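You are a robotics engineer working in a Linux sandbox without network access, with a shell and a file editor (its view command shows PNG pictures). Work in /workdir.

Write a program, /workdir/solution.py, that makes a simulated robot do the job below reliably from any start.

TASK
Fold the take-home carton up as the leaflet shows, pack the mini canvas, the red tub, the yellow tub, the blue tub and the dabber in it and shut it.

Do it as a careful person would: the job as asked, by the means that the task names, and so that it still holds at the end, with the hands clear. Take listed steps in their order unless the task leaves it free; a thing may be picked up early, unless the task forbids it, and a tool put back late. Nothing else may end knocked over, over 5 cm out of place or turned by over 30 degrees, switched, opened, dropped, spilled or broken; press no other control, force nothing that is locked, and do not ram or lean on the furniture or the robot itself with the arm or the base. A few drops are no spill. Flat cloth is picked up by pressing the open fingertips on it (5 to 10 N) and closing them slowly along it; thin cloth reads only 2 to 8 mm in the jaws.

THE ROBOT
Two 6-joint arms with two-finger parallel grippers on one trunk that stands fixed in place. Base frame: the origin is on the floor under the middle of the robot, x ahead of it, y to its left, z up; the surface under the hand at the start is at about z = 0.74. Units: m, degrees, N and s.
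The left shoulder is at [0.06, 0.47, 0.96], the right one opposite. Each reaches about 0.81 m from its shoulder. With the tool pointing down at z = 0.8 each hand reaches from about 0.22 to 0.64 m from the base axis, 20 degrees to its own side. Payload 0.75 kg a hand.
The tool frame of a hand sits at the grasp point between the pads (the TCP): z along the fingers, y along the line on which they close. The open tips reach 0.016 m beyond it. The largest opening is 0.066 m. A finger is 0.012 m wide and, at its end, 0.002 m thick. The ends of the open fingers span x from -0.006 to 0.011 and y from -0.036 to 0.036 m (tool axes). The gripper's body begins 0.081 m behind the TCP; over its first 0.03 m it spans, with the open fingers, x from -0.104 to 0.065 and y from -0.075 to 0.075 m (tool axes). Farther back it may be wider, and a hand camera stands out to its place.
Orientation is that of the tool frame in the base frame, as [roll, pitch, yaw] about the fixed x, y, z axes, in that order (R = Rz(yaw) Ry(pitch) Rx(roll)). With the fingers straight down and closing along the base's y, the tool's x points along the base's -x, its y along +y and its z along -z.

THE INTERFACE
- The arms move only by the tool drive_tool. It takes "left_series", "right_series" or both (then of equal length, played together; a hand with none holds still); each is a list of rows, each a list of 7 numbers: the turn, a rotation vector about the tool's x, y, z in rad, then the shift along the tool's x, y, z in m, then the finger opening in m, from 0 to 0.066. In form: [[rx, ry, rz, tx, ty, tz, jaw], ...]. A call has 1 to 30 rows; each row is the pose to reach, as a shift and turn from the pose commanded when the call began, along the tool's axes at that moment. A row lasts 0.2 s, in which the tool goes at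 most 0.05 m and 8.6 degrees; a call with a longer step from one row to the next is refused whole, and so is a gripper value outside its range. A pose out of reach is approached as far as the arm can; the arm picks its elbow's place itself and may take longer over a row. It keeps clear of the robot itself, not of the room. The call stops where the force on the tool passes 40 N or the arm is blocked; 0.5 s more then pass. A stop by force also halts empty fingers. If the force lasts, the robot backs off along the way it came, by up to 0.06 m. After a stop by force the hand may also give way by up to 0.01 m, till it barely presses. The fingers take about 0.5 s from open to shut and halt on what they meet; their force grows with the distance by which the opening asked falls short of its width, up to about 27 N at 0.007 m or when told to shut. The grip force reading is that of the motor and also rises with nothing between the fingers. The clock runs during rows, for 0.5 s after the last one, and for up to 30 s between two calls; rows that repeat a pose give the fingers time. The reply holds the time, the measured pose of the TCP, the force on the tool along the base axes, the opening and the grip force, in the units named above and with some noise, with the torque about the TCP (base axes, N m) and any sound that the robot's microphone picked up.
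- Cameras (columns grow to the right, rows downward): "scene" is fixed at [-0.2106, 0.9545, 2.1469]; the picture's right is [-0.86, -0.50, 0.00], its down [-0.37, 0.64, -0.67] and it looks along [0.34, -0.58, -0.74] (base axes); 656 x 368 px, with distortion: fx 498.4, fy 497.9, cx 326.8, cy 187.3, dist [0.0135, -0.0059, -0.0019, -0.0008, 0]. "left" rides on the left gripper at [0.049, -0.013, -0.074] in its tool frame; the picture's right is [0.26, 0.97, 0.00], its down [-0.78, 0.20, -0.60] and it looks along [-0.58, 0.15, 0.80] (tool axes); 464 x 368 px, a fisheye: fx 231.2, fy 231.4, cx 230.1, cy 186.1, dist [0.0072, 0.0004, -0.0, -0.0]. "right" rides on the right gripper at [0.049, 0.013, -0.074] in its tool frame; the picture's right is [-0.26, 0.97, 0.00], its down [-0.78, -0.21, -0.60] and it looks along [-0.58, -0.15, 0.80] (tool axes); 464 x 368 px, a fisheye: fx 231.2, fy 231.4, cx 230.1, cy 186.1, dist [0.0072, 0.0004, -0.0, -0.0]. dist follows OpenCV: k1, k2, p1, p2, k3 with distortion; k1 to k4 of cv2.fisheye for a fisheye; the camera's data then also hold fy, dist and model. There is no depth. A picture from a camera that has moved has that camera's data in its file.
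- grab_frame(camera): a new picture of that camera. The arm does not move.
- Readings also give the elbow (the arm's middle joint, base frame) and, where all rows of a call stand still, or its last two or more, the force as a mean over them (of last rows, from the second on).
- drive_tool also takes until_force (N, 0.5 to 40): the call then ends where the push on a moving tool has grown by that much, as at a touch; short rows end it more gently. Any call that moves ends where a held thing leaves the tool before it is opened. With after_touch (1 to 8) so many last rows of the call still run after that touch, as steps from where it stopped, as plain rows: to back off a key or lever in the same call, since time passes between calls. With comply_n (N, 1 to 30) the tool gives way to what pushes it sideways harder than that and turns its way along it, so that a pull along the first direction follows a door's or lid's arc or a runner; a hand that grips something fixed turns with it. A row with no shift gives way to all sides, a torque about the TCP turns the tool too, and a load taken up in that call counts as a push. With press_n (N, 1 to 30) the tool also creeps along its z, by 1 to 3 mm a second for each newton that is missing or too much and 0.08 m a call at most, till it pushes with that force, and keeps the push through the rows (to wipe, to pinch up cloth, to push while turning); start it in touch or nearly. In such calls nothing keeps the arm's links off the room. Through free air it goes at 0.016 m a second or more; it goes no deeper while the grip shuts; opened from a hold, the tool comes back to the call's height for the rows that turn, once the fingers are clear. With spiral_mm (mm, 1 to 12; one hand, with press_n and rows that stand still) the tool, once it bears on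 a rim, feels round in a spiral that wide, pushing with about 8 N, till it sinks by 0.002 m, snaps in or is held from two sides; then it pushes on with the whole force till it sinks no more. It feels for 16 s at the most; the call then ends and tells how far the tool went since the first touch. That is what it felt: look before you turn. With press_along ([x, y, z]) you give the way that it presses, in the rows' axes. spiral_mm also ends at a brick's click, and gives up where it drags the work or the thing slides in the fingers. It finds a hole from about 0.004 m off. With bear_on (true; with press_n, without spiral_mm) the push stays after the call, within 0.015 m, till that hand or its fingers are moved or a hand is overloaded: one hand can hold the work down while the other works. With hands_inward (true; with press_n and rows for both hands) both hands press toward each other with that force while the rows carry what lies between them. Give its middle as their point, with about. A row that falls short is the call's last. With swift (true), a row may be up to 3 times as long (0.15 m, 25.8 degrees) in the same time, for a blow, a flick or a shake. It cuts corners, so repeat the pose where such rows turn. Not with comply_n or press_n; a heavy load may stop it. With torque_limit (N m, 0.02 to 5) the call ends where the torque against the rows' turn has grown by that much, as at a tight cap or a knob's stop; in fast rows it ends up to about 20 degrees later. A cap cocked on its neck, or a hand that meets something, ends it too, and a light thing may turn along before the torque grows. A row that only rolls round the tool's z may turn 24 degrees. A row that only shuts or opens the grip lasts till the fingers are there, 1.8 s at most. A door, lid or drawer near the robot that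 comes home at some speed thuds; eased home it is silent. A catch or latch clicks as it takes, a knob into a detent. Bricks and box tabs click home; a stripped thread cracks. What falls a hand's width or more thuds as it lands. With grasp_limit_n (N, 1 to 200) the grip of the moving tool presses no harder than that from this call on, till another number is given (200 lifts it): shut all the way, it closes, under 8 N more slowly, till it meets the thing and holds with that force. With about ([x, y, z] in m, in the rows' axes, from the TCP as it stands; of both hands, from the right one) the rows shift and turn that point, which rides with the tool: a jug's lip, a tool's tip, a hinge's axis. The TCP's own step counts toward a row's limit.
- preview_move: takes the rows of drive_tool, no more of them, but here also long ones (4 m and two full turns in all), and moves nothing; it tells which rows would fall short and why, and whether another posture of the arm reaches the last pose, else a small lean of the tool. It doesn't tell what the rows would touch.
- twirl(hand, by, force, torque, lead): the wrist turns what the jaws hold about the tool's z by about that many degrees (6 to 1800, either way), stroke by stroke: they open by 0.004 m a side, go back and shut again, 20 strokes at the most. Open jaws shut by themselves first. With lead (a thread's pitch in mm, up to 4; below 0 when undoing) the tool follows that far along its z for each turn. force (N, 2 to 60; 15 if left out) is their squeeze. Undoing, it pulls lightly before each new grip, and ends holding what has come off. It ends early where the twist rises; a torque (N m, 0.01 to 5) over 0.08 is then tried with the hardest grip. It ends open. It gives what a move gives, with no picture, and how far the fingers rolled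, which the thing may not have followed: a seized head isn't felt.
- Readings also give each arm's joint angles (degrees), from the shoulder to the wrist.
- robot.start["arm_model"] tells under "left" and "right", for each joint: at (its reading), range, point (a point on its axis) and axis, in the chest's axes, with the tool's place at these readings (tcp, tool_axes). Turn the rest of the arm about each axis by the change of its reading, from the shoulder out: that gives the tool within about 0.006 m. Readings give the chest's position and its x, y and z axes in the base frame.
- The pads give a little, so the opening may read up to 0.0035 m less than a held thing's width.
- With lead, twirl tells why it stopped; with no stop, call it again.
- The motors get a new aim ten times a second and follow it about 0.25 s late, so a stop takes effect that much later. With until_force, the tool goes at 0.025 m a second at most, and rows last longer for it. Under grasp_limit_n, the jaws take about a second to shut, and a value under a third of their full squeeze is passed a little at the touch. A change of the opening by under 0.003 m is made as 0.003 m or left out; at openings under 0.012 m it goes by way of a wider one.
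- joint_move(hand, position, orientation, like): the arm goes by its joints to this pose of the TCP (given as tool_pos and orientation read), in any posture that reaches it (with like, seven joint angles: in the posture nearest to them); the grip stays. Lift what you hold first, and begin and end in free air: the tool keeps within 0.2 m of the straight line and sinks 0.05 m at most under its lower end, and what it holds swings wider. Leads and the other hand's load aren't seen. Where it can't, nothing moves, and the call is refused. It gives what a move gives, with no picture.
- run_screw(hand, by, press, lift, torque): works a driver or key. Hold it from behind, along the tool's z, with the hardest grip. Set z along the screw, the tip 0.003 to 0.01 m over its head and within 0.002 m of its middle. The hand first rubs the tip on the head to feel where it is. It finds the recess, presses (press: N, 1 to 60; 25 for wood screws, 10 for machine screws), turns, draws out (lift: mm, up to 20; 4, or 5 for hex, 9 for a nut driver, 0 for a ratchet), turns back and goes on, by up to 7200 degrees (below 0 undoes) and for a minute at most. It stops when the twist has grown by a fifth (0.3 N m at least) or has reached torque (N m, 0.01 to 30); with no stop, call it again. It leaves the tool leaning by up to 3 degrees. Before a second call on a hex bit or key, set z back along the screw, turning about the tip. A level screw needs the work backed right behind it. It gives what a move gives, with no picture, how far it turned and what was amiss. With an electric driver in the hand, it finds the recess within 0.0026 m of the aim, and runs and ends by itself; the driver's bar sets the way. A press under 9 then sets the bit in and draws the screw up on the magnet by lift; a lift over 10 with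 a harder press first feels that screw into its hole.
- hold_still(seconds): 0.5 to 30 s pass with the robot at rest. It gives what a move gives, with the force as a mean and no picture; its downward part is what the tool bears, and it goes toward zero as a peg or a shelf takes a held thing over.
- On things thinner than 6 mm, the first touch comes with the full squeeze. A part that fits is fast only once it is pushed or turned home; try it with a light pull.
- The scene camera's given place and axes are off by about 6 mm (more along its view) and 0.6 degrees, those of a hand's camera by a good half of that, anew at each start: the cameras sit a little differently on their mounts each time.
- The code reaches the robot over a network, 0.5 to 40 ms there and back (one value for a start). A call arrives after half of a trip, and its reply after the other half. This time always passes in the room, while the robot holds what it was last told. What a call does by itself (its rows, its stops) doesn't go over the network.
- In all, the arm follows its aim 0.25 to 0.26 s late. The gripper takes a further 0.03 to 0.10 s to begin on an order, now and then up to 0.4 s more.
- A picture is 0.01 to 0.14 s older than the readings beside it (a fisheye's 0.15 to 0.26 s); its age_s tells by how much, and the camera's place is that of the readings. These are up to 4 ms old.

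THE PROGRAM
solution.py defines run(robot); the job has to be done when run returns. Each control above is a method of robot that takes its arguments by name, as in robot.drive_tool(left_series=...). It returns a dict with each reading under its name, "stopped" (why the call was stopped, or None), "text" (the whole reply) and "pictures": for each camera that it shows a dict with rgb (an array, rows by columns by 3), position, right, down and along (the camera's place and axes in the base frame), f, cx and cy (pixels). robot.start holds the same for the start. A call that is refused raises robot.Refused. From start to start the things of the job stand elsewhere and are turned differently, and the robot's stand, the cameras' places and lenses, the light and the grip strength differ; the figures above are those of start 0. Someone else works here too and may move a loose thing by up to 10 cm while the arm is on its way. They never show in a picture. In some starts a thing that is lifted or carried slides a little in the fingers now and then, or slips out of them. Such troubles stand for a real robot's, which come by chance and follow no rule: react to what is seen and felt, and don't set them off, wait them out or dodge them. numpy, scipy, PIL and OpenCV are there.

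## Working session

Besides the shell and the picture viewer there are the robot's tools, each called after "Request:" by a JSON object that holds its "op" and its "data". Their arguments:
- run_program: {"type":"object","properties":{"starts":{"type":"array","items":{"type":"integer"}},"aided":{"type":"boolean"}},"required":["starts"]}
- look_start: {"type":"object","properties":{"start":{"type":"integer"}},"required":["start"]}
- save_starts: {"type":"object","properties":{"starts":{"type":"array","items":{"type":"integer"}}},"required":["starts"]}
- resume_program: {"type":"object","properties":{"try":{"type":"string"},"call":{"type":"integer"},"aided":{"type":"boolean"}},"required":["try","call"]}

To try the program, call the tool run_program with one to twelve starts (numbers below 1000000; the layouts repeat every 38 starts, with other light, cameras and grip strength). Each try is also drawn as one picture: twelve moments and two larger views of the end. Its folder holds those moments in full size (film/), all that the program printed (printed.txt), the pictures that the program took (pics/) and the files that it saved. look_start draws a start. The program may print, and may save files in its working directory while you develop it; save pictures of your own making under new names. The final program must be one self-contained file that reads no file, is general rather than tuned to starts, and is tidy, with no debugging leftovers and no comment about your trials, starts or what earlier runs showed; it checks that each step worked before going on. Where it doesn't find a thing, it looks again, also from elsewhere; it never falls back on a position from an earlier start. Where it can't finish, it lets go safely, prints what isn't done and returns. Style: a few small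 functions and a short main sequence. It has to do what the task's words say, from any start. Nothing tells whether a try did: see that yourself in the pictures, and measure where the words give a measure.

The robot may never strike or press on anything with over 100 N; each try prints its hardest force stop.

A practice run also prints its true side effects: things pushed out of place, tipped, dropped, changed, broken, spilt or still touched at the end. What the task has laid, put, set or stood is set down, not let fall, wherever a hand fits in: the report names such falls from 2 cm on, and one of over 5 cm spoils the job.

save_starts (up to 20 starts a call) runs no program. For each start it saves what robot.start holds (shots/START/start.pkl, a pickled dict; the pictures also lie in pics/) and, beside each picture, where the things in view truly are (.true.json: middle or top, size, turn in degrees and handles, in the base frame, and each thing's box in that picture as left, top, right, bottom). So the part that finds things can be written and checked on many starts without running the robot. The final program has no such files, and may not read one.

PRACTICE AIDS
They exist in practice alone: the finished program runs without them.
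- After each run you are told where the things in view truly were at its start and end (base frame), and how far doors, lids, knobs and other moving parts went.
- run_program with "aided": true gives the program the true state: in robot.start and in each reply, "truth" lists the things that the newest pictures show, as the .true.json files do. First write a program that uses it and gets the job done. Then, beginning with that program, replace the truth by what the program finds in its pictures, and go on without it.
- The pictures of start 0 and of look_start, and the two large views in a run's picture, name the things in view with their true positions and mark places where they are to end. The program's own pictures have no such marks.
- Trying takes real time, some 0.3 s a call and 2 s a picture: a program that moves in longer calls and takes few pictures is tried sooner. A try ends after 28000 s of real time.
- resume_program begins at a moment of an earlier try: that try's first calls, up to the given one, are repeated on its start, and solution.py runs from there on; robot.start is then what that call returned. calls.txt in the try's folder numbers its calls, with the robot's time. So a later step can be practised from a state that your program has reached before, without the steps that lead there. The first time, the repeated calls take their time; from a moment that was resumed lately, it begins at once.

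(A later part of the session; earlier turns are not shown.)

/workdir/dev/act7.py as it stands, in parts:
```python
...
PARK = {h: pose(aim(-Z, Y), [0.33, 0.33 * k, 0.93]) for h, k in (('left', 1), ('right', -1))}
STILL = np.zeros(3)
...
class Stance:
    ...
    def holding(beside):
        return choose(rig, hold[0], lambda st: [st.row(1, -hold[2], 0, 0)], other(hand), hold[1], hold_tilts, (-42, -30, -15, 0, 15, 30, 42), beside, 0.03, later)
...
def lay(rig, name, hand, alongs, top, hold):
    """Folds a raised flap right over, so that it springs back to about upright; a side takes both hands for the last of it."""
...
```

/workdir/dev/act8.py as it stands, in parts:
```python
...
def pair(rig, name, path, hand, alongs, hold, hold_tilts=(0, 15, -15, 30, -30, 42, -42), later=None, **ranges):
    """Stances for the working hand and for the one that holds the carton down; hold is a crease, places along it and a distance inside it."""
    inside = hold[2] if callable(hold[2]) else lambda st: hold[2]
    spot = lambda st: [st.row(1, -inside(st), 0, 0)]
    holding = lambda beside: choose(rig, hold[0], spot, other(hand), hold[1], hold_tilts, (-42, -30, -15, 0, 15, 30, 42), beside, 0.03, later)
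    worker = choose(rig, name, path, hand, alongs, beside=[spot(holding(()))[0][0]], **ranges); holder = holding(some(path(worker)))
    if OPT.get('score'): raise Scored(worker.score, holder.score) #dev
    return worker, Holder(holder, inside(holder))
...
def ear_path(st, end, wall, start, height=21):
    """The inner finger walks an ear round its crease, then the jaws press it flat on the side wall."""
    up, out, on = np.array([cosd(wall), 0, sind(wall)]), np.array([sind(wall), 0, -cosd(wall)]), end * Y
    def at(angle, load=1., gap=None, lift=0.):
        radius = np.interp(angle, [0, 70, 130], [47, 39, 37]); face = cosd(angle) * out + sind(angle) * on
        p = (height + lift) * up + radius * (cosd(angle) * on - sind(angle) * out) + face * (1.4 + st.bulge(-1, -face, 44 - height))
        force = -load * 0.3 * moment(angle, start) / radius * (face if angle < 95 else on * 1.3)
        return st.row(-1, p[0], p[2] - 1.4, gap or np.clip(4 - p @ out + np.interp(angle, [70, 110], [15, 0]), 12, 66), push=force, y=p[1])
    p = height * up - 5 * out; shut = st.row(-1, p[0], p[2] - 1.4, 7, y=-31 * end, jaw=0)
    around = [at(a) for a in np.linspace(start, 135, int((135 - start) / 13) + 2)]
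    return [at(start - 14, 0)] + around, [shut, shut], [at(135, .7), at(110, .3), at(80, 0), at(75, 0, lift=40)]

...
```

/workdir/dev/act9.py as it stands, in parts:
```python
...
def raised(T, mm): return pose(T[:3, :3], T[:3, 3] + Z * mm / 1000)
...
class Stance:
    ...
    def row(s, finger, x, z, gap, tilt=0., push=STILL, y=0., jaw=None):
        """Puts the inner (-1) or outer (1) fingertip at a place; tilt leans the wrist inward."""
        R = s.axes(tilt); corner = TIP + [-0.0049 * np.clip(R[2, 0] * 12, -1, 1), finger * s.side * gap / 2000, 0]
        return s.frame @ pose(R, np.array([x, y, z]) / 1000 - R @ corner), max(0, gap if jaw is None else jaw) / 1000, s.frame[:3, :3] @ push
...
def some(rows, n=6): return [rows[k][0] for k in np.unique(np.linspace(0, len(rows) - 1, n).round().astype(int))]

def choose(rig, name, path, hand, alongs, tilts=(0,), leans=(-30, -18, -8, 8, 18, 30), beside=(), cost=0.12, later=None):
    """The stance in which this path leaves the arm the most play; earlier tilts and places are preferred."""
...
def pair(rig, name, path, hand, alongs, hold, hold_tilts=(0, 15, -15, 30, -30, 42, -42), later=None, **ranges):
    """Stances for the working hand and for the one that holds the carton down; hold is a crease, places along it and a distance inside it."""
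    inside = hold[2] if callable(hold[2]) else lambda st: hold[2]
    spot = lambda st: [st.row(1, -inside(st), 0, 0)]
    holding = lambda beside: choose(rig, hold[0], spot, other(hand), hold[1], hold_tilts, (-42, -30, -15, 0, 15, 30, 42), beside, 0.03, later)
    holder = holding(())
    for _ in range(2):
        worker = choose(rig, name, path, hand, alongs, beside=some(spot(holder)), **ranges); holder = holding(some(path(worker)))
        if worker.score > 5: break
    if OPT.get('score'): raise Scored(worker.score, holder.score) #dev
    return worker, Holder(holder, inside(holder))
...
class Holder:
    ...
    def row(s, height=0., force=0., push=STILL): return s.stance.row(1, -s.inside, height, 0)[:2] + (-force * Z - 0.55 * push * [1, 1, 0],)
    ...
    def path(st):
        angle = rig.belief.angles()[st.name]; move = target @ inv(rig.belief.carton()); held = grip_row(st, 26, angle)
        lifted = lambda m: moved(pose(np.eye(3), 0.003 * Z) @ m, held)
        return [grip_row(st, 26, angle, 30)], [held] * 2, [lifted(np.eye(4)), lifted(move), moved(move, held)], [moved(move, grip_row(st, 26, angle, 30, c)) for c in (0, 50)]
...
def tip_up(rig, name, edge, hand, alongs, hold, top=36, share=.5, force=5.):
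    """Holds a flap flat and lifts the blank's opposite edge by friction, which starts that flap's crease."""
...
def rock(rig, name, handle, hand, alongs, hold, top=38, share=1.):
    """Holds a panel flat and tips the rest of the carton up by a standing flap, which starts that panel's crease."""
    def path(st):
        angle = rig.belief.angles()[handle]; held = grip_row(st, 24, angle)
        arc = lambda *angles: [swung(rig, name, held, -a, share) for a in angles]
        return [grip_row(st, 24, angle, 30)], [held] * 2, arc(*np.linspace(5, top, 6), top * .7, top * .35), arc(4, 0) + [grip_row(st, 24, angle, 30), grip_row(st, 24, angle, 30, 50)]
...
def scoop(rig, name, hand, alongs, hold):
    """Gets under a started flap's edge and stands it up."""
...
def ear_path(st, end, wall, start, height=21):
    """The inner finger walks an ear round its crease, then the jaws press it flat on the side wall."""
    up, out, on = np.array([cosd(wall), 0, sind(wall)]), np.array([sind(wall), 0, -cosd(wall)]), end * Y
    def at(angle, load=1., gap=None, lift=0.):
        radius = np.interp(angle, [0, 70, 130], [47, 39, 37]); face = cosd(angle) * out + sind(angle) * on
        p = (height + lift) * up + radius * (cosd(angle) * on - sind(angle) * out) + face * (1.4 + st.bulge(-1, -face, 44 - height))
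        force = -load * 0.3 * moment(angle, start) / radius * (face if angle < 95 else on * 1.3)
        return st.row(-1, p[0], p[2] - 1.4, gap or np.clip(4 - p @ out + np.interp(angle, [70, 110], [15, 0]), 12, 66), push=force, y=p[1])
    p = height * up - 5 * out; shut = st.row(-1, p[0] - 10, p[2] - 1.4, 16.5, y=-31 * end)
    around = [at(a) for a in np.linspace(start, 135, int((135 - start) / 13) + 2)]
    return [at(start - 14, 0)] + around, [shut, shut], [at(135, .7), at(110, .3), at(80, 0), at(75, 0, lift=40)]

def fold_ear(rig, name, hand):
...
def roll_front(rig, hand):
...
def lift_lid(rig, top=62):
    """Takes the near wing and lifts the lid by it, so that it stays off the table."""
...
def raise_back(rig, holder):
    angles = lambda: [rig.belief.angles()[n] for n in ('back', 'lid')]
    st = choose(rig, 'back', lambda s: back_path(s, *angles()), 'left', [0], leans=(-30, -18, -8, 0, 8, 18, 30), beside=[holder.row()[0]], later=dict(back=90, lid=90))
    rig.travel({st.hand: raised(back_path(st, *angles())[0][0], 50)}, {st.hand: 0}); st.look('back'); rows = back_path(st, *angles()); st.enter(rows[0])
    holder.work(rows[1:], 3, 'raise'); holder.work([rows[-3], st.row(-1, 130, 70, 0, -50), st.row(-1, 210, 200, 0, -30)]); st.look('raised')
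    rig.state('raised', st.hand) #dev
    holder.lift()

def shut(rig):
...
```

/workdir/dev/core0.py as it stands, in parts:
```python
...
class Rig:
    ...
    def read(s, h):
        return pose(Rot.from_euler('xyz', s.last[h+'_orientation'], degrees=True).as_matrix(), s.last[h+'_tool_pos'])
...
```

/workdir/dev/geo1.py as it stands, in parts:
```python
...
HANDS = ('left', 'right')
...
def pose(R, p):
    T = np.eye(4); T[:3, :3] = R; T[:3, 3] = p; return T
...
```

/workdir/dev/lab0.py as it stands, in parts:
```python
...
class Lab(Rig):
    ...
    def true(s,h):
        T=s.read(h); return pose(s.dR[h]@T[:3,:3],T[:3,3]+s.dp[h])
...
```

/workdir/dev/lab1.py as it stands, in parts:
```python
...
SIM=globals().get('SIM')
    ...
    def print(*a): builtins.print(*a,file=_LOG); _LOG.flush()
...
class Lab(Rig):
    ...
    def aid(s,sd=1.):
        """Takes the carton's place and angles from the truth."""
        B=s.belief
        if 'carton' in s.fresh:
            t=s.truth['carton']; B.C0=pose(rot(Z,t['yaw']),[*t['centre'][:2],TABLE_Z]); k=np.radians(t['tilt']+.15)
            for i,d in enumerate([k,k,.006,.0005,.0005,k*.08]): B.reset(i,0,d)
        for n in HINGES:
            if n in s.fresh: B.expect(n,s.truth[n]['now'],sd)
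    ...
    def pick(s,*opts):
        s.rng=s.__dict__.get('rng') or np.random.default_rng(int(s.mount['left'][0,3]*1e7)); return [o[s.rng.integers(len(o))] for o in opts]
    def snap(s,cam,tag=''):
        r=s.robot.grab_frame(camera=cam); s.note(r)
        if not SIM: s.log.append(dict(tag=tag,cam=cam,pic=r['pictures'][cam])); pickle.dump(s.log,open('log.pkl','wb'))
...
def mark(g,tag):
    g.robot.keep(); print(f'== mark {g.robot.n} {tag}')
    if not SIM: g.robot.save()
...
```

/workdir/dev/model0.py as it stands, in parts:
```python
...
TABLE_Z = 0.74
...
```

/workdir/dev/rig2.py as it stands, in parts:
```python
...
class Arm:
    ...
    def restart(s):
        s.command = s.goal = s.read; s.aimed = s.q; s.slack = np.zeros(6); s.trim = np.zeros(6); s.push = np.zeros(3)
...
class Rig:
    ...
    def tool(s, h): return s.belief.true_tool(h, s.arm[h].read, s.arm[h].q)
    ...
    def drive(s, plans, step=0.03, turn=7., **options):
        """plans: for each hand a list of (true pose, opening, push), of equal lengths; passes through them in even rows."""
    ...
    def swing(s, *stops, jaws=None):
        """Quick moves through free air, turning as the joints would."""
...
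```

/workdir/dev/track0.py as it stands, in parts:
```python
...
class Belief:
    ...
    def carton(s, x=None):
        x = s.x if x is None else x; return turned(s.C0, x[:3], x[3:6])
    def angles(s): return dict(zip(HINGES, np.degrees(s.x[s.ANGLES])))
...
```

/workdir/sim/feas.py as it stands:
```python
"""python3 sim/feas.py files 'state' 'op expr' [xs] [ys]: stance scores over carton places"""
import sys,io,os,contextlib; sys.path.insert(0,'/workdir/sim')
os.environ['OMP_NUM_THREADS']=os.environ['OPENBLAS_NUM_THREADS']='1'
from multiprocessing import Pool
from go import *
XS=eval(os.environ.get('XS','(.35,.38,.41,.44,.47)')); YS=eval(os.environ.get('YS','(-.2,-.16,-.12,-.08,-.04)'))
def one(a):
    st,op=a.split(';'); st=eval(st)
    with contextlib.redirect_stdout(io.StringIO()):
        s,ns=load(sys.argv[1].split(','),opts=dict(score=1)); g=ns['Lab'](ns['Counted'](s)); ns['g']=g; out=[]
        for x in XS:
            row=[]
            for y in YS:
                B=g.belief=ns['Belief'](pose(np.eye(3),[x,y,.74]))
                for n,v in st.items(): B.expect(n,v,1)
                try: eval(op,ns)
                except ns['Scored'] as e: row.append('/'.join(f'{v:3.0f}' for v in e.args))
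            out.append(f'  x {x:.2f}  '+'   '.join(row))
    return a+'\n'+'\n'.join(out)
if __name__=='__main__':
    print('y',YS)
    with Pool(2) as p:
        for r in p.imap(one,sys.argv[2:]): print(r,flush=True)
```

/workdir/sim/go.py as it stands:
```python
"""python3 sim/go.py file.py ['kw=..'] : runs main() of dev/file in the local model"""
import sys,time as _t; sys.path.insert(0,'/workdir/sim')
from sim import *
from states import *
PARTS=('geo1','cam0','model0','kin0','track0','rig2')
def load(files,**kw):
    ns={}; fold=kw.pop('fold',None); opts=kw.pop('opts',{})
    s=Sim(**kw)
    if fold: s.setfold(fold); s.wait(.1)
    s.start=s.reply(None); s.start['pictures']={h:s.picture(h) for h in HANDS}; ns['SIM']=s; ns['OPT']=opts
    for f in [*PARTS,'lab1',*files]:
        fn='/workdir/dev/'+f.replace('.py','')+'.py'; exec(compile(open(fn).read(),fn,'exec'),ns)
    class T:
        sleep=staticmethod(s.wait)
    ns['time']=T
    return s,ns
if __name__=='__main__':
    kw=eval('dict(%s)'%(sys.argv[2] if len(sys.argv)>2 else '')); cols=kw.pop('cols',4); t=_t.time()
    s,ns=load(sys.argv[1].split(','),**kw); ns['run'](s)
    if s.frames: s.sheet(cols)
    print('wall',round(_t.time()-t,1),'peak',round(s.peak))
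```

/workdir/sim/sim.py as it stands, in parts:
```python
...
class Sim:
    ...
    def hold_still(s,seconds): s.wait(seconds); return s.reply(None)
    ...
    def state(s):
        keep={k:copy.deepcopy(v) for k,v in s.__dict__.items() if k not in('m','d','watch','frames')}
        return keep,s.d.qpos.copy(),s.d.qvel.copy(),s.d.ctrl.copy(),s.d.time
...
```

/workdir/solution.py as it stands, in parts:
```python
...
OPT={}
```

```bash
cd /workdir && python3 - <<'E'
p='dev/act9.py'; s=open(p).read()
old="""    worker = choose(rig, name, path, hand, alongs, beside=[spot(holding(()))[0][0]], **ranges); holder = holding(some(path(worker)))
"""
new="""    holder = holding(())
    for _ in range(2):
        worker = choose(rig, name, path, hand, alongs, beside=some(spot(holder)), **ranges); holder = holding(some(path(worker)))
        if worker.score > 5: break
"""
assert old in s; s=s.replace(old,new)
s=s.replace("shut = st.row(-1, p[0], p[2] - 1.4, 7, y=-31 * end, jaw=0)","shut = st.row(-1, p[0] - 10, p[2] - 1.4, 16.5, y=-31 * end)")
open(p,'w').write(s)
E
time YS='(-.23,-.2,-.17,-.14,-.11,-.08)' XS='(.35,.38,.41)' python3 sim/feas.py act9 \
"TRAY();tip_up(g,'wingR','wingL','left',[270,250,290],('wingR',[180,195],-12))" \
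"TRAY();tip_up(g,'wingL','wingR','left',[270,250,290],('wingL',[180,195],-12))" \
"TRAY();tip_up(g,'wingR','wingL','right',[215,235],('wingR',[290,275],-16))" \
"TRAY(wingR=12);scoop(g,'wingR','left',[250,270,230],('wingR',[175,195,155],110))" \
"TRAY(wingR=50);lay(g,'wingR','left',[255,270,240],170,('wingR',[180,200,160],100))" \
"TRAY(wingR=90);rock(g,'wingL','wingR','left',[275,255],('wingL',[180,195],-12))" \
"TRAY(wingR=90,wingL=12);scoop(g,'wingL','left',[250,270,230],('wingL',[175,195,155],110))" \
"TRAY(wingR=90,wingL=50);lay(g,'wingL','left',[255,270,240],170,('wingL',[180,200,160],100))" \
"TRAY(wingR=90,wingL=90);rock(g,'flap','wingL','right',[210,230],('flap',[0,20,-20],-18),35,0)" \
"TRAY(wingR=90,wingL=90,flap=12);scoop(g,'flap','left',[0,-30,30],('flap',[0,-20,20],135))" \
"TRAY(wingR=90,wingL=90,flap=50);lay(g,'flap','left',[0,-30,30],170,('flap',[0,-20,20],150))" \
"TRAY(wingR=90,wingL=90,flap=90);lift_lid(g)"
```

```text
y (-0.23, -0.2, -0.17, -0.14, -0.11, -0.08)
TRAY();tip_up(g,'wingR','wingL','left',[270,250,290],('wingR',[180,195],-12))
  x 0.35   -1/ 14    -1/ 13    -1/  9    -1/  8    -1/  2    -1/  1
  x 0.38   10/ 12    10/  9    10/  9     7/  6     4/  1    10/  1
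  x 0.41   13/ 13    13/ 10    11/  7    11/  3    14/  1    14/ -2
TRAY();tip_up(g,'wingL','wingR','left',[270,250,290],('wingL',[180,195],-12))
  x 0.35    6/ 13     8/ 13     8/ 13    14/ 13    14/ 13    14/  7
  x 0.38   -2/ 14     6/ 14    11/ 14    14/ 13    14/ 11    14/  9
  x 0.41  -10/ 14    -4/ 14     4/ 14     9/ 13    13/ 12    14/ 10
TRAY();tip_up(g,'wingR','wingL','right',[215,235],('wingR',[290,275],-16))
  x 0.35   -1/ 14    -1/ 14    -1/ 14    -7/ 14    -8/ 14   -10/ 14
  x 0.38   10/ 14     7/ 14    -0/ 14    -5/ 14    -8/ 14   -10/ 14
  x 0.41    7/ 13     2/ 14    -2/ 14    -7/ 14   -10/ 14   -10/ 14
TRAY(wingR=12);scoop(g,'wingR','left',[250,270,230],('wingR',[175,195,155],110))
  x 0.35    7/ 14    10/ 13    10/ 13    10/ 12    10/ 12    13/ 11
  x 0.38    3/ 14     6/ 14     9/ 13    10/ 13    13/ 12    13/ 11
  x 0.41   -4/ 14     1/ 14     5/ 14     8/ 13    11/ 11    13/ 10
TRAY(wingR=50);lay(g,'wingR','left',[255,270,240],170,('wingR',[180,200,160],100))
  x 0.35   -1/ 11    -1/ 12     5/ 11     5/ 11     5/ 11     6/  7
  x 0.38    5/ 13     5/ 11     5/ 11     5/ 11     5/ 11     8/  7
  x 0.41   -0/ 13     3/ 13     5/ 11     9/ 11     5/ 11     9/  8
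TRAY(wingR=90);rock(g,'wingL','wingR','left',[275,255],('wingL',[180,195],-12))
  x 0.35   12/ 12     9/ 12     6/ 12     3/ 12     2/  5     4/  2
  x 0.38   11/ 14     8/ 13     5/  7     3/  7     4/  5     4/  5
  x 0.41    9/ 14     7/ 14     5/  7     6/  7     6/  7     6/  7
TRAY(wingR=90,wingL=12);scoop(g,'wingL','left',[250,270,230],('wingL',[175,195,155],110))
  x 0.35   -2/ 12    -2/ 12    -1/ 10    -1/ 10    -1/ 10    -1/ 10
  x 0.38    5/ 13     6/ 13     6/ 13     9/ 11    10/ 10    10/  8
  x 0.41    9/ 13     9/ 13    11/ 13    13/ 11    14/  9    10/  6
TRAY(wingR=90,wingL=50);lay(g,'wingL','left',[255,270,240],170,('wingL',[180,200,160],100))
  x 0.35    3/ 11     3/ 11     3/ 11     3/ 11     4/  7     4/  7
  x 0.38    5/ 11     5/ 11     5/ 11     7/ 11     7/ 11     7/  9
  x 0.41    9/ 13     9/ 13     8/ 13     7/ 12    10/ 10     5/  6
TRAY(wingR=90,wingL=90);rock(g,'flap','wingL','right',[210,230],('flap',[0,20,-20],-18),35,0)
  x 0.35   11/ 15     9/ 15     9/ 14     8/ 14     8/ 15     7/ 15
  x 0.38   12/ 15    11/ 15    10/ 15    10/ 15     8/ 15     5/ 15
  x 0.41   12/ 15    12/ 15    11/ 15    10/ 15     8/ 15     0/ 15
TRAY(wingR=90,wingL=90,flap=12);scoop(g,'flap','left',[0,-30,30],('flap',[0,-20,20],135))
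  x 0.35    7/ 12     5/  9    10/ 10     6/ 12     6/ 11     6/  7
  x 0.38    7/ 13    10/ 10     6/ 12     6/ 12    10/ 10     7/  6
  x 0.41   12/ 10     5/ 12     6/ 12     6/ 11    10/  6    11/  3
TRAY(wingR=90,wingL=90,flap=50);lay(g,'flap','left',[0,-30,30],170,('flap',[0,-20,20],150))
  x 0.35    3/  5     2/  7    -0/  7     2/ 10     2/ 10     7/  7
  x 0.38   -1/  7    -1/  7     4/  9     7/  7     2/ 10     7/  7
  x 0.41    2/ 11    -3/  5     4/  9     4/  5     7/  7    11/  5
TRAY(wingR=90,wingL=90,flap=90);lift_lid(g)
  x 0.35   -1/  7     2/  7     5/  7    10/  7     8/  7     6/  7
  x 0.38  -10/  7     5/  7     5/  7     9/  7    11/  7     9/  7
  x 0.41  -10/  7     1/  7     8/  7     8/  7    12/  7    12/  7
real	2m11.297s
user	3m45.153s
sys	0m2.516s
```

```bash
cd /workdir && cat scratch/lay.py; python3 - <<'E'
import json
for t in json.load(open('/workdir/shots/1/pics/'+sorted(__import__('os').listdir('/workdir/shots/1/pics'))[-1])) if False else []: pass
import glob
f=sorted(glob.glob('/workdir/shots/1/pics/*scene*true.json'))[0]; d=json.load(open(f))
for t in (d if isinstance(d,list) else d.get('things',d)):
    if 'carton ' not in t['name'] or 'front wall' in t['name']: print(t)
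E
```

```text
import sys,pickle,json,glob
for f in ('geo1','cam0','model0'): exec(open('/workdir/dev/'+f+'.py').read())
ims=[]; r=.0035
for n in map(int,sys.argv[1:]):
    c=Cam(pickle.load(open(f'/workdir/shots/{n}/start.pkl','rb'))['pictures']['scene'])
    xs=np.arange(.8,.15,-r); ys=np.arange(.68,-.68,-r); P=np.stack([*np.meshgrid(xs,ys,indexing='ij'),np.full((len(xs),len(ys)),.742)],-1)
    uv=c.project(P).astype(np.float32); im=cv2.remap(c.rgb,uv[...,0],uv[...,1],cv2.INTER_CUBIC)[...,::-1].copy()
    for _,_,_,o in PANELS.values():
        p=o+[.39,-.07]; cv2.polylines(im,[np.c_[(.68-p[:,1])/r,(.8-p[:,0])/r].round().astype(np.int32)],True,(0,0,255),1)
    cv2.putText(im,str(n),(3,14),0,.5,(0,255,255),2); ims.append(im)
cv2.imwrite('/workdir/scratch/a.png',np.vstack([np.hstack(ims[i:i+4]) for i in range(0,len(ims),4)]))
{'name': 'take-home carton', 'centre': [0.439, -0.062, 0.741], 'size': [0.183, 0.193, 0.003], 'yaw': 16.0, 'tilt': 0, 'foot_top_z': [0.74, 0.743], 'box': [306, 180, 372, 224]}
{'name': 'mini canvas', 'centre': [0.466, -0.38, 0.754], 'size': [0.07, 0.05, 0.016], 'yaw': 76.0, 'tilt': 0, 'foot_top_z': [0.746, 0.762], 'box': [372, 138, 393, 154]}
{'name': 'red tub', 'centre': [0.318, 0.373, 0.756], 'size': [0.036, 0.036, 0.02], 'yaw': -61.0, 'tilt': 0, 'foot_top_z': [0.746, 0.766], 'box': [280, 288, 292, 301]}
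{'name': 'yellow tub', 'centre': [0.381, 0.409, 0.756], 'size': [0.036, 0.036, 0.02], 'yaw': -21.0, 'tilt': 0, 'foot_top_z': [0.746, 0.766], 'box': [258, 285, 271, 298]}
{'name': 'blue tub', 'centre': [0.443, 0.444, 0.756], 'size': [0.036, 0.036, 0.02], 'yaw': 19.0, 'tilt': 0, 'foot_top_z': [0.746, 0.766], 'box': [237, 282, 249, 295]}
{'name': 'dabber', 'centre': [0.576, -0.412, 0.754], 'size': [0.09, 0.017, 0.017], 'yaw': 166.0, 'tilt': 0, 'foot_top_z': [0.746, 0.763]}
{'name': 'take-home carton front wall', 'centre': [0.472, -0.178, 0.741], 'moves': 'turns', 'axis': [-0.96, -0.27, 0.0], 'pivot': [0.465, -0.155, 0.741], 'now': -0.0, 'shut_open': [90.0, 0.0], 'box': [346, 169, 376, 186]}
```

```bash
cd /workdir && python3 scratch/lay.py 0 1 2 3 4 5 6 7 8 9 10 11 12 13 14 15 16 17 18 19
```

```text
(no output)
```

View /workdir/scratch/a.png

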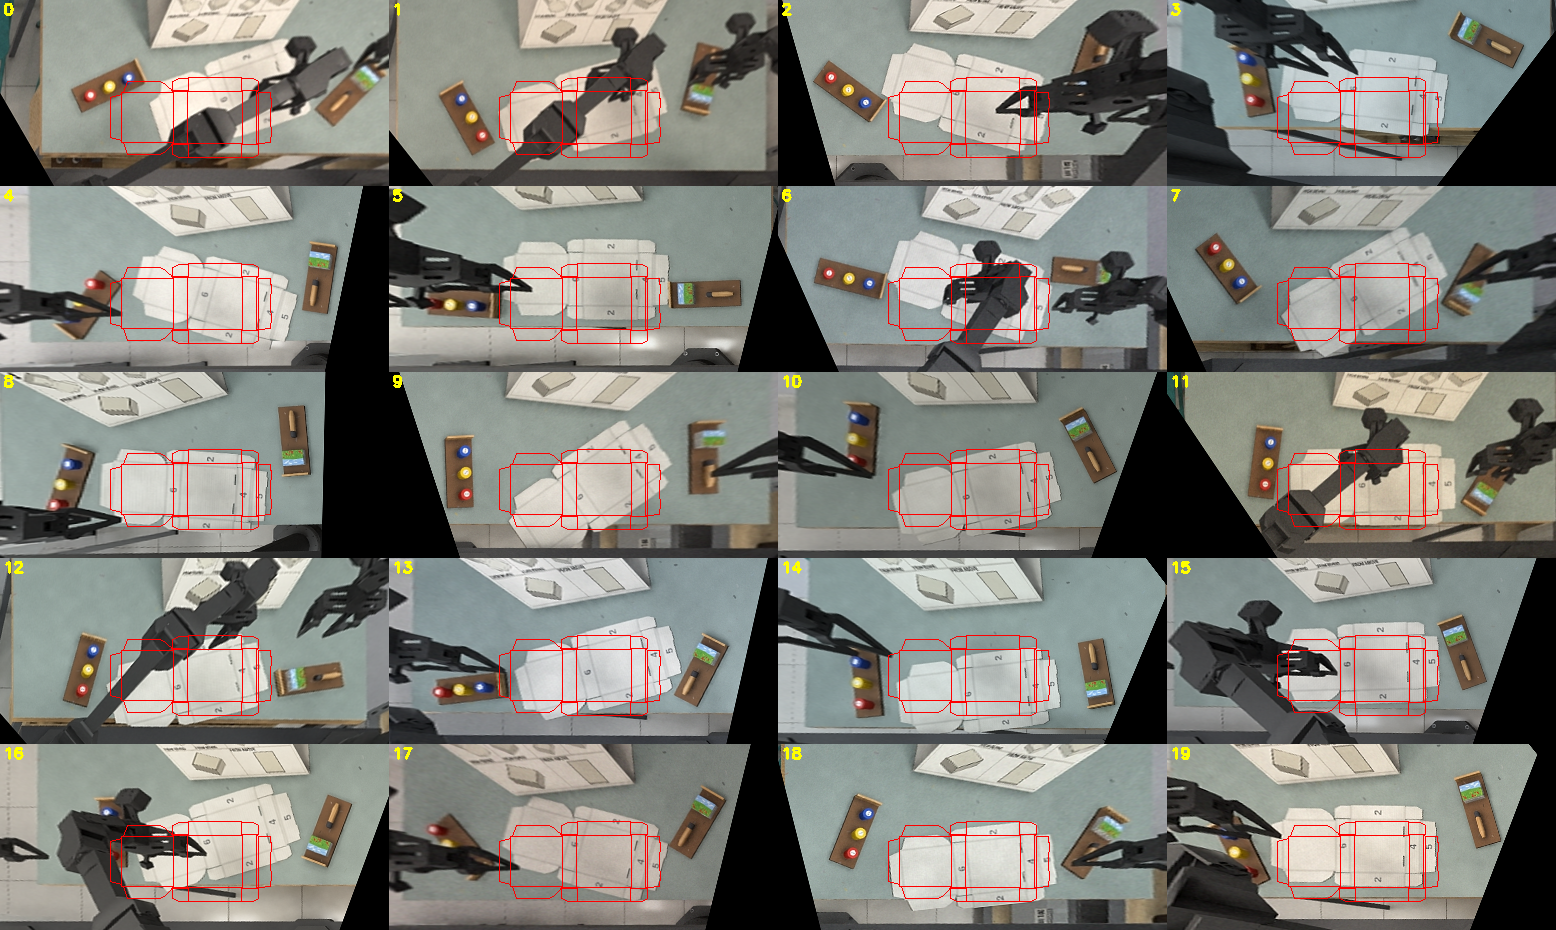

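```bash
cd /workdir && cat > dev/j1.py <<'E'
def retreat(rig):
    """Lets go and lifts both hands after a step has gone wrong."""
    for _ in range(3):
        try:
            jaw = {h: max(a.jaw, 0.025 * (a.gap > 0.0015)) for h, a in rig.arm.items()}
            for a in rig.arm.values(): a.restart()
            return rig.drive({h: [(raised(rig.tool(h), mm), jaw[h], STILL) for mm in (0, 0, 15, max(15, 1000 * (0.87 - rig.tool(h)[2, 3])))] for h in HANDS})
        except Upset: pass

def place(g, spot, tol=.02):
    for _ in range(2):
        C = g.belief.carton()
        if np.hypot(*(C[:2, 3] - spot)) < tol and abs(C[1, 0]) < .12: break
        (carry if max(g.belief.angles()[n] for n in ('sideL', 'sideR')) > 55 else slide)(g, pose(np.eye(3), [*spot, TABLE_Z])); g.aid(); mark(g, 'placed')

#                hand, along, (holder's along, inside), top
FLAPS = dict(sideR=('right', [-60, -40], ([40, 20, 60, 0], 91), 148), sideL=('right', [-40, -60, -20], ([40, 20, 60, 0], 91), 148),
             wingR=('left', [255, 270, 235], ([180, 200, 160], 100), 168), wingL=('left', [255, 270, 235], ([180, 200, 160], 100), 168),
             flap=('left', [0, -30, 30], ([0, -20, 20], 145), 168))

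def start_flap(g, name):
    f, sh = g.pick((4.5, 6.5), (.2, .7))
    if name == 'sideR': tip_up(g, name, 'sideL', 'right', [-30, -50, -10], (name, [75, 55], -16), 37, sh, f)
    if name == 'sideL': rock(g, name, 'sideR', 'right', [-55, -35], (name, [75, 55], -16))
    if name == 'wingL': tip_up(g, name, 'wingR', 'left', [270, 250, 290], (name, [185, 200], -14), 37, sh, f)
    if name == 'wingR': rock(g, name, 'wingL', 'left', [275, 255], (name, [185, 200], -14))
    if name == 'flap': rock(g, name, 'wingL', 'right', [210, 230], (name, [0, 20, -20], -18), 35, 0)

def stand(g, name, tried):
    hand, alongs, hold, top = FLAPS[name]; angle = g.belief.angles()[name]
    if angle < 2.5 and tried % 4 < 3: start_flap(g, name)
    elif angle < 38: scoop(g, name, hand, alongs, (name, hold[0], hold[1] + 12))
    else: lay(g, name, hand, alongs, top, (name, *hold))

def main(g):
    A = lambda n: g.belief.angles()[n]
    def do(tag, done, op, at, tries=3, tol=.025):
        for k in range(tries):
            if done() or tag in g.done: break
            try: place(g, at, tol); op(k)
            except Upset as why: print('UPSET', tag, why); retreat(g); g.snap('right'); g.aid(); g.snap('left')
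            g.aid(); mark(g, tag)
        assert done() or tag in g.done, tag
        g.done.add(tag); print('DONE', tag, g.last['clock'])
        if OPT.get('upto') == tag: raise KeyboardInterrupt
    TRAY, LID, SHUT = (.40, -.09), (.385, -.17), (.385, -.08)
    try:
        if not hasattr(g, 'done'): g.done = set(); g.swing(PARK); SIM or g.snap('scene', 'park')
        if A('inner') < 75:
            for n in ('sideR', 'sideL'): do(n, lambda: A(n) > 80, lambda k: stand(g, n, k), TRAY, 8, .018)
            for n in ('fearR', 'fearL', 'bearR', 'bearL'): do(n, lambda: A(n) > 65, lambda k: fold_ear(g, n, 'right' if n[0] == 'f' else 'left'), TRAY)
            do('lip', lambda: A('front') > 6, lambda k: rock(g, 'front', 'sideL', 'left', [45, 20], ('front', [0, 20, -20], -22), 38, .4), TRAY)
            OPT['log'] = 1
            do('front', lambda: A('inner') > 75 and A('top') > 78, lambda k: roll_front(g, 'right'), (.41, -.10), 3, .03)
        OPT['log'] = OPT.get('wl', 0)
        for n in ('wingL', 'wingR', 'flap'): do(n, lambda: A(n) > 76, lambda k: stand(g, n, k), LID, 8)
        OPT['log'] = 1
        do('back', lambda: A('back') > 30, lambda k: raise_back(g, lift_lid(g)), SHUT, 2)
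        shut(g); mark(g, 'shut')
        g.robot.hold_still(seconds=3); g.swing(PARK); SIM or g.snap('scene'); g.snap('left'); g.snap('right'); g.state('end', 'left')
    except KeyboardInterrupt: pass
E
(GREP='^[A-Z]{3}|Error|!!|carried|slid to' W=150 timeout 1500 python3 sim/batch.py act9,j1 "off=1,edge=.2,mu_f=.6" "C=(.43,-.06,15),o=dict(upto='front')" "C=(.40,-.09,0),fold=TRAY(),seed=1" > scratch/out1.txt 2>&1 &) ; sleep 560; cat scratch/out1.txt
```

```text
--0 C=(.43,-.06,15),o=dict(upto='front'): t=281 at [ 0.407 -0.103] 0 peak 41 front=46 top=35 inner=62 sideL=92 fearL=89 bearL=88 sideR=92 fearR=89 bearR=87
   #11 slid to [0.4 -0.09] t=10.7 | l [120 158 56] e[1 1 1] F[2 -1 -5] gap 0.0/17 | | [0.402, -0.09, 0.741] 0 0
   TIP sideR lean 0 F6.5 sh0.2 g3.4 [4: 2.8 g3.5] [20: 16.6 g4.0] [36: 31.0 g4.0] -> 10.0 [0.415, -0.1, 0.741] 5
   #43 slid to [0.4 -0.09] t=38.3 | l [115 153 55] e[1 1 1] F[2 -1 -5] gap 0.0/17 | | [0.412, -0.089, 0.741] 2 0
   SCOOP sideR lean 16 F7 g1.8 3.3 10.3 -> 48.4 [0.412, -0.09] 2
   DONE sideR 80.28
   SCOOP sideL lean 0 F6 g3.3 2.9 12.7 -> 47.2 [0.414, -0.095] 3
   DONE sideL 138.58
   DONE fearR 155.0
   DONE fearL 170.92
   DONE bearR 187.54
   DONE bearL 203.26
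   DONE lip 218.28
      !! 293 force
   UPSET front force
   UPSET front force
   AssertionError: front
--1 C=(.40,-.09,0),fold=TRAY(),seed=1: t=227 at [ 0.396 -0.108] -1 peak 27 front=90 top=90 inner=90 back=45 lid=48 flap=94 sideL=90 fearL=90 bearL=89 wingL=93 sideR=90 fearR=90 bearR=89 wingR=94
    see right carried 0.97 err [-0.3  0.3 -1.3] [-1.2 -1.  -2.1] off by [-0.5  0.4  0. ]
   #8 carried to [0.385 -0.17 ] t=9.7 | r [-90 15 78] e[1 -0 0] F[1 1 -7] gap 30.0/0 | front=90 top=90 inner=90 sideL=90 fearL=90 bearL=89 sideR=90 fearR
   TIP wingL lean 0 F6.5 sh0.7 g2.5 [4: 1.4 g4.0] [20: 13.0 g4.9] [36: 26.2 g5.4] -> 7.4 [0.392, -0.164, 0.741] 3
   SCOOP wingL lean 8 F7 g3.3 3.3 7.4 -> 46.6 [0.389, -0.162] 2
   DONE wingL 62.48
   SCOOP wingR lean -8 F7 g2.5 3.3 10.0 -> 43.3 [0.394, -0.156] 3
   DONE wingR 109.94
   SCOOP flap lean 25 F7 g3.8 3.8 8.0 -> 45.6 [0.396, -0.152] 4
   DONE flap 159.2
    see right carried 0.95 err [-0.2  0.6 -1.4] [-0.7 -1.1 -2.1] off by [-0.9  0.3  0.4]
   #162 carried to [0.385 -0.08 ] t=167.6 | r [-91 25 79] e[-0 0 0] F[1 2 -6] gap 30.0/0 | | [0.384, -0.08, 0.741] 0 0
   DONE back 197.08
```

```bash
cd /workdir && awk '/DONE lip/{p=1} p' scratch/batch0.txt | grep -v '^ see' | sed -E 's/ \| hold [0-9]+//; s/\| \[0.*//' | cut -c1-170 | head -60
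```

```text
DONE lip 218.28
 stance front left along 0 lean 15 tilt 15 side 1 score 11.3 comfort 15 room 30
 stance front right along 0 lean -18 tilt 0 side -1 score 6.8 comfort 23 room 19
 stance front left along -40 lean 0 tilt 15 side -1 score 10.4 comfort 14 room 28
  bears 14.0 reads [-5.  9. 24.]
#232 over t=227.3 | r [-1 -180  44] e[3 -6 0] F[3 -1 -7] gap 0.0/12 | front=26 top=7 inner=6 
       r:p>inner[0,3,0] 
#234 over t=228.4 | r [-5 -124  77] e[-1 2 1] F[-2 -5 2] gap 0.0/12 | front=68 
       r:m>inner[-1,2,0] 
#236 over t=229.3 | r [-5 -111  57] e[-1 3 0] F[0 -2 6] gap 43.7/0 | front=90 top=5 inner=4 fearL=90 
       r:p>inner[0,2,-1] 
#238 over t=230.2 | r [-5 -99 56] e[-1 -7 -5] F[-4 -9 5] gap 42.7/0 | top=19 inner=11 
       r:p>inner[0,6,0] front>fearL[0,3,0] front>fearR[0,3,0] 
#240 over t=231.3 | r [-5 -83 58] e[-0 1 4] F[-1 -6 -1] gap 44.2/2 | top=44 
       r:p>inner[0,2,-4] r:m>front[0,5,-1] front>fearL[0,3,0] front>fearR[0,3,0] 
#242 over t=232.6 | r [-5 -83 49] e[0 1 3] F[-1 -5 3] gap 36.6/1 | top=60 inner=26 
       r:p>inner[0,2,-6] r:m>front[0,3,-2] top>sideL[0,2,-6] top>sideR[0,2,-6] 
#244 over t=233.9 | r [-7 -82 36] e[0 1 -0] F[-3 -6 12] gap 33.2/2 | top=65 inner=60 sideR=91 
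       r:p>inner[0,0,-5] r:m>front[0,4,-2] top>sideL[0,1,-4] top>sideR[0,1,-4] 
#246 over t=234.8 | r [-8 -83  8] e[-1 0 -6] F[-2 -4 9] gap 31.4/5 | front=86 top=63 inner=84 
       r:p>inner[-1,-5,0] r:m>front[-1,6,-3] inner>fearL[0,-2,-2] inner>fearR[0,-2,-2] 
#248 over t=235.7 | r [-8 -83  7] e[-1 0 3] F[-4 -5 10] gap 31.1/4 | top=65 
       r:p>inner[0,-3,-1] r:m>front[0,5,-3] inner>fearL[0,-1,-2] inner>fearR[0,-1,-2] 
#250 pinch t=236.8 | r [-8 -88  4] e[-1 2 0] F[3 4 -4] gap 19.7/12 | front=88 top=60 inner=105 
       r:p>base[0,-6,-10] r:p>inner[0,-6,4] r:m>front[1,12,2] inner>fearL[0,-3,-2] inner>fearR[0,-3,-2] 
#252 jaw 12.9 t=237.7 | r [-8 -90  4] e[-1 -0 0] F[2 2 -3] gap 14.8/7 | top=62 inner=109 
       r:p>base[0,-3,-4] r:p>inner[0,-4,3] r:m>front[1,8,0] inner>fearL[0,-2,-1] inner>fearR[0,-2,-1] 
#254 jaw 9.8 t=238.6 | r [-8 -92  4] e[-1 0 0] F[3 4 -4] gap 11.2/5 | top=64 inner=112 
       r:p>base[0,-2,-4] r:p>inner[0,-4,1] r:m>front[0,5,0] top>sideL[0,0,-1] top>sideR[0,0,-1] inner>fearL[0,-2,-1] inner>fearR[0,-2,-1] 
#256 jaw 6.7 t=239.5 | r [-8 -93  4] e[-1 0 0] F[3 4 -4] gap 8.3/6 | inner=116 
       r:p>base[0,2,-3] r:p>inner[0,-9,-2] r:m>front[1,5,3] top>sideL[0,3,-5] top>sideR[0,3,-5] inner>fearL[0,-7,-1] inner>fearR[0,-7,-1] 
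#258 jaw 8.7 t=240.8 | r [-8 -93  4] e[-1 1 0] F[3 4 -4] gap 9.4/3 | 
       r:p>base[0,1,-3] r:p>inner[0,-4,1] r:m>front[0,2,0] top>sideL[0,2,-4] top>sideR[0,2,-4] inner>fearL[0,-4,0] inner>fearR[0,-4,0] 
#260 jaw 5.5 t=242.1 | r [-8 -93  4] e[-1 -0 0] F[3 3 -4] gap 8.2/10 | 
       r:p>base[0,1,-2] r:p>inner[0,-13,0] r:m>front[0,10,0] top>sideL[0,2,-5] top>sideR[0,2,-5] inner>fearL[0,-9,0] inner>fearR[0,-9,0] 
#262 jaw 8.7 t=243.4 | r [-8 -93  4] e[-1 0 0] F[3 4 -4] gap 9.3/2 | 
       r:p>base[0,1,-2] r:p>inner[0,-4,1] r:m>front[0,2,0] top>sideL[0,2,-4] top>sideR[0,2,-4] inner>fearL[0,-4,0] inner>fearR[0,-4,0] 
#264 up t=245.9 | r [1 -93 70] e[2 -3 0] F[0 0 -6] gap 24.0/0 | front=47 top=35 inner=63 
        
#268 touch t=247.5 | r [-4 -94 52] e[0 -1 -1] F[1 -0 9] gap 0.0/17 | front=42 top=45 inner=80 sideR=92 
       r:m>inner[0,1,-10] inner>fearL[0,1,-5] inner>fearR[0,1,-4] 
  bears 21.2 reads [-2. -2. 28.]
#272 pressed t=249.6 | r [-4 -95 52] e[0 -2 -0] F[-2 -2 28] gap 0.0/17 | fearL=92 fearR=92 
       l:m>base[1,-1,-18] r:m>inner[1,1,-24] inner>fearL[-1,1,-12] inner>fearR[1,1,-11] 
#274 back t=250.7 | r [-4 -94 89] e[1 -1 0] F[0 0 -6] gap 0.0/17 | front=46 top=35 inner=62 fearL=90 fearR=91 
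        
#275 rolled t=250.9 | r [-4 -94 90] e[1 -1 0] F[0 0 -6] gap 0.0/17 | 
       l:m>base[1,-1,-19] 
== mark 276 front
 stance front left along 0 lean 15 tilt 15 side 1 score 11.8 comfort 15 room 30
 stance front right along 0 lean -18 tilt 0 side -1 score 2.5 comfort 24 room 10
 stance front left along -20 lean 15 tilt 15 side 1 score 10.5 comfort 17 room 28
 stance front right along 0 lean -8 tilt 0 side -1 score 5.9 comfort 29 room 15
 stance front left along 0 lean 0 tilt 30 side -1 score 9.8 comfort 15 room 24
  bears 12.4 reads [-7. 11. 22.]
#286 over t=260.2 | r [-6 -109  60] e[-1 4 4] F[1 -0 7] gap 43.4/0 | front=33 top=47 inner=81 fearL=88 fearR=89 
       r:m>inner[0,0,-3] 
#288 over t=261.1 | r [-5 -94 70] e[0 -3 9] F[-7 -11 15] gap 42.6/0 | front=53 inner=73 fearL=91 fearR=92 
       r:m>inner[3,6,-10] inner>fearL[0,2,-3] inner>fearR[0,2,-3] 
#290 over t=262.2 | r [-4 -80 69] e[2 3 15] F[-5 -8 14] gap 42.5/0 | front=63 
```

```bash
cd /workdir && for s in 15 10 1 8 18; do echo "== $s"; grep -E 'side[LR]=' runs/031_start$s/log.txt | sed -E 's/^#[0-9]+ ([a-zA-Z]+) t=([0-9]+).*\| ([^|]*) \| \[.*/\1@\2 \3/' | sed -E 's/(front|top|inner|back|lid)=-?[0-9]+ ?//g' | tr '\n' ';' | cut -c1-1100; echo; done
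```

```text
== 15
#118 slid to [0.405 -0.07 ] t=118.2 | l [7 197 63] e[3 3 -1] F[0 0 -5] gap 0.0/20 | sideL=44 | [0.43, -0.076, 0.742] 9.0 0;over@137 sideL=143 fearL=-16 bearL=-16;one@139 sideL=149 fearL=-34 bearL=-34;two@144 sideL=161 fearL=-67 bearL=-72;laid@149 sideL=93 fearL=-36 bearL=-38;rocked@176 sideR=18;over@218 sideR=138 fearR=-6 bearR=-6;one@221 sideR=161 fearR=-74 bearR=-79;laid@230 sideR=95 fearR=-42 bearR=-43;eared@272 sideR=86 fearR=82;eared@299 sideR=91 bearR=85;eared@353 sideL=82 fearL=88;eared@374 sideL=87 bearL=87;grip@404 sideL=84;rock@405 sideR=89;over@421 sideR=86 fearR=87;over@426 sideL=83 fearL=102 fearR=114;over@427 sideL=85 fearR=104;over@430 sideL=88 fearL=92 sideR=88 fearR=92;

== 10
#58 slid to [0.405 -0.07 ] t=60.1 | l [6 195 64] e[1 3 0] F[-1 1 -4] gap 0.0/26 | sideL=46 | [0.416, -0.076, 0.742] 5.0 0;over@73 sideL=144 fearL=-19 bearL=-19;one@75 sideL=151 fearL=-40 bearL=-40;two@77 sideL=160 fearL=-67 bearL=-70;laid@83 sideL=93 fearL=-37 bearL=-38;rocked@110 sideR=18;over@153 sideR=138 fearR=-6 bearR=-6;one@156 sideR=161 fearR=-72 bearR=-74;laid@165 sideR=95 fearR=-40 bearR=-42;eared@207 sideR=83 fearR=83;eared@228 sideR=91 bearR=83;eared@281 sideL=84 fearL=79;eared@302 sideL=87 bearL=87;rock@319 sideR=89;over@335 sideL=84 fearL=86 fearR=87;over@339 fearL=94 sideR=86 fearR=96;over@341 sideL=87 fearL=98 fearR=98;over@342 sideL=90 fearL=93 sideR=90 fearR=93;

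== 1
#68 slid to [0.405 -0.07 ] t=72.4 | l [1 190 61] e[-1 -0 -2] F[-1 0 -4] gap 0.0/19 | sideL=47 | [0.421, -0.074, 0.742] 6.0 0;over@93 sideL=143 fearL=-17 bearL=-17;one@97 sideL=160 fearL=-72 bearL=-76;laid@106 sideL=95 fearL=-40 bearL=-42;rocked@125 sideR=18;over@171 sideR=139 fearR=-7 bearR=-7;one@175 sideR=160 fearR=-69 bearR=-75;laid@183 sideR=94 fearR=-39 bearR=-41;eared@226 sideR=82 fearR=88;eared@247 sideR=88 bearR=81;eared@275 sideL=106 fearL=4;#262 slid to [0.41 -0.07] t=287.0 | l [2 59 77] e[6 5 -1] F[-1 1 -5] gap 0.0/0 | sideL=95 | [0.453, 0.076, 0.742] 35.0 0;

== 8
over@83 sideL=143 fearL=-15 bearL=-15;one@87 sideL=161 fearL=-77 bearL=-77;laid@95 sideL=94 fearL=-41 bearL=-40;rocked@116 sideR=17 wingR=12;over@158 sideR=138 fearR=-5 bearR=-5;one@161 sideR=162 fearR=-79 bearR=-79;two@166 sideR=165;laid@171 sideR=96 fearR=-44 bearR=-44;eared@190 sideR=98 fearR=0;eared@207 sideR=92 fearR=5;

== 18
#156 slid to [0.405 -0.07 ] t=156.1 | l [4 193 63] e[1 3 -1] F[-0 1 -5] gap 0.0/25 | sideL=42 | [0.415, -0.074, 0.742] 4.0 0;over@170 sideL=143 fearL=-17 bearL=-17;one@172 sideL=149 fearL=-34 bearL=-34;two@174 sideL=153 fearL=-46 bearL=-44;laid@181 sideL=90 fearL=-25 bearL=-22;rocked@203 sideL=88 sideR=17;over@246 sideR=138 fearR=-5 bearR=-5;one@250 sideR=161 fearR=-74 bearR=-79;laid@259 sideR=96 fearR=-42 bearR=-44;eared@277 sideL=94 sideR=103 fearR=20;#280 slid to [0.37 -0.06] t=289.3 | l [38 123 62] e[-2 -4 3] F[0 -0 -4] gap 0.0/0 | sideR=95 fearR=11 bearR=-30 | [0.315, 0.015, 0.768] -7.0 18;
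```

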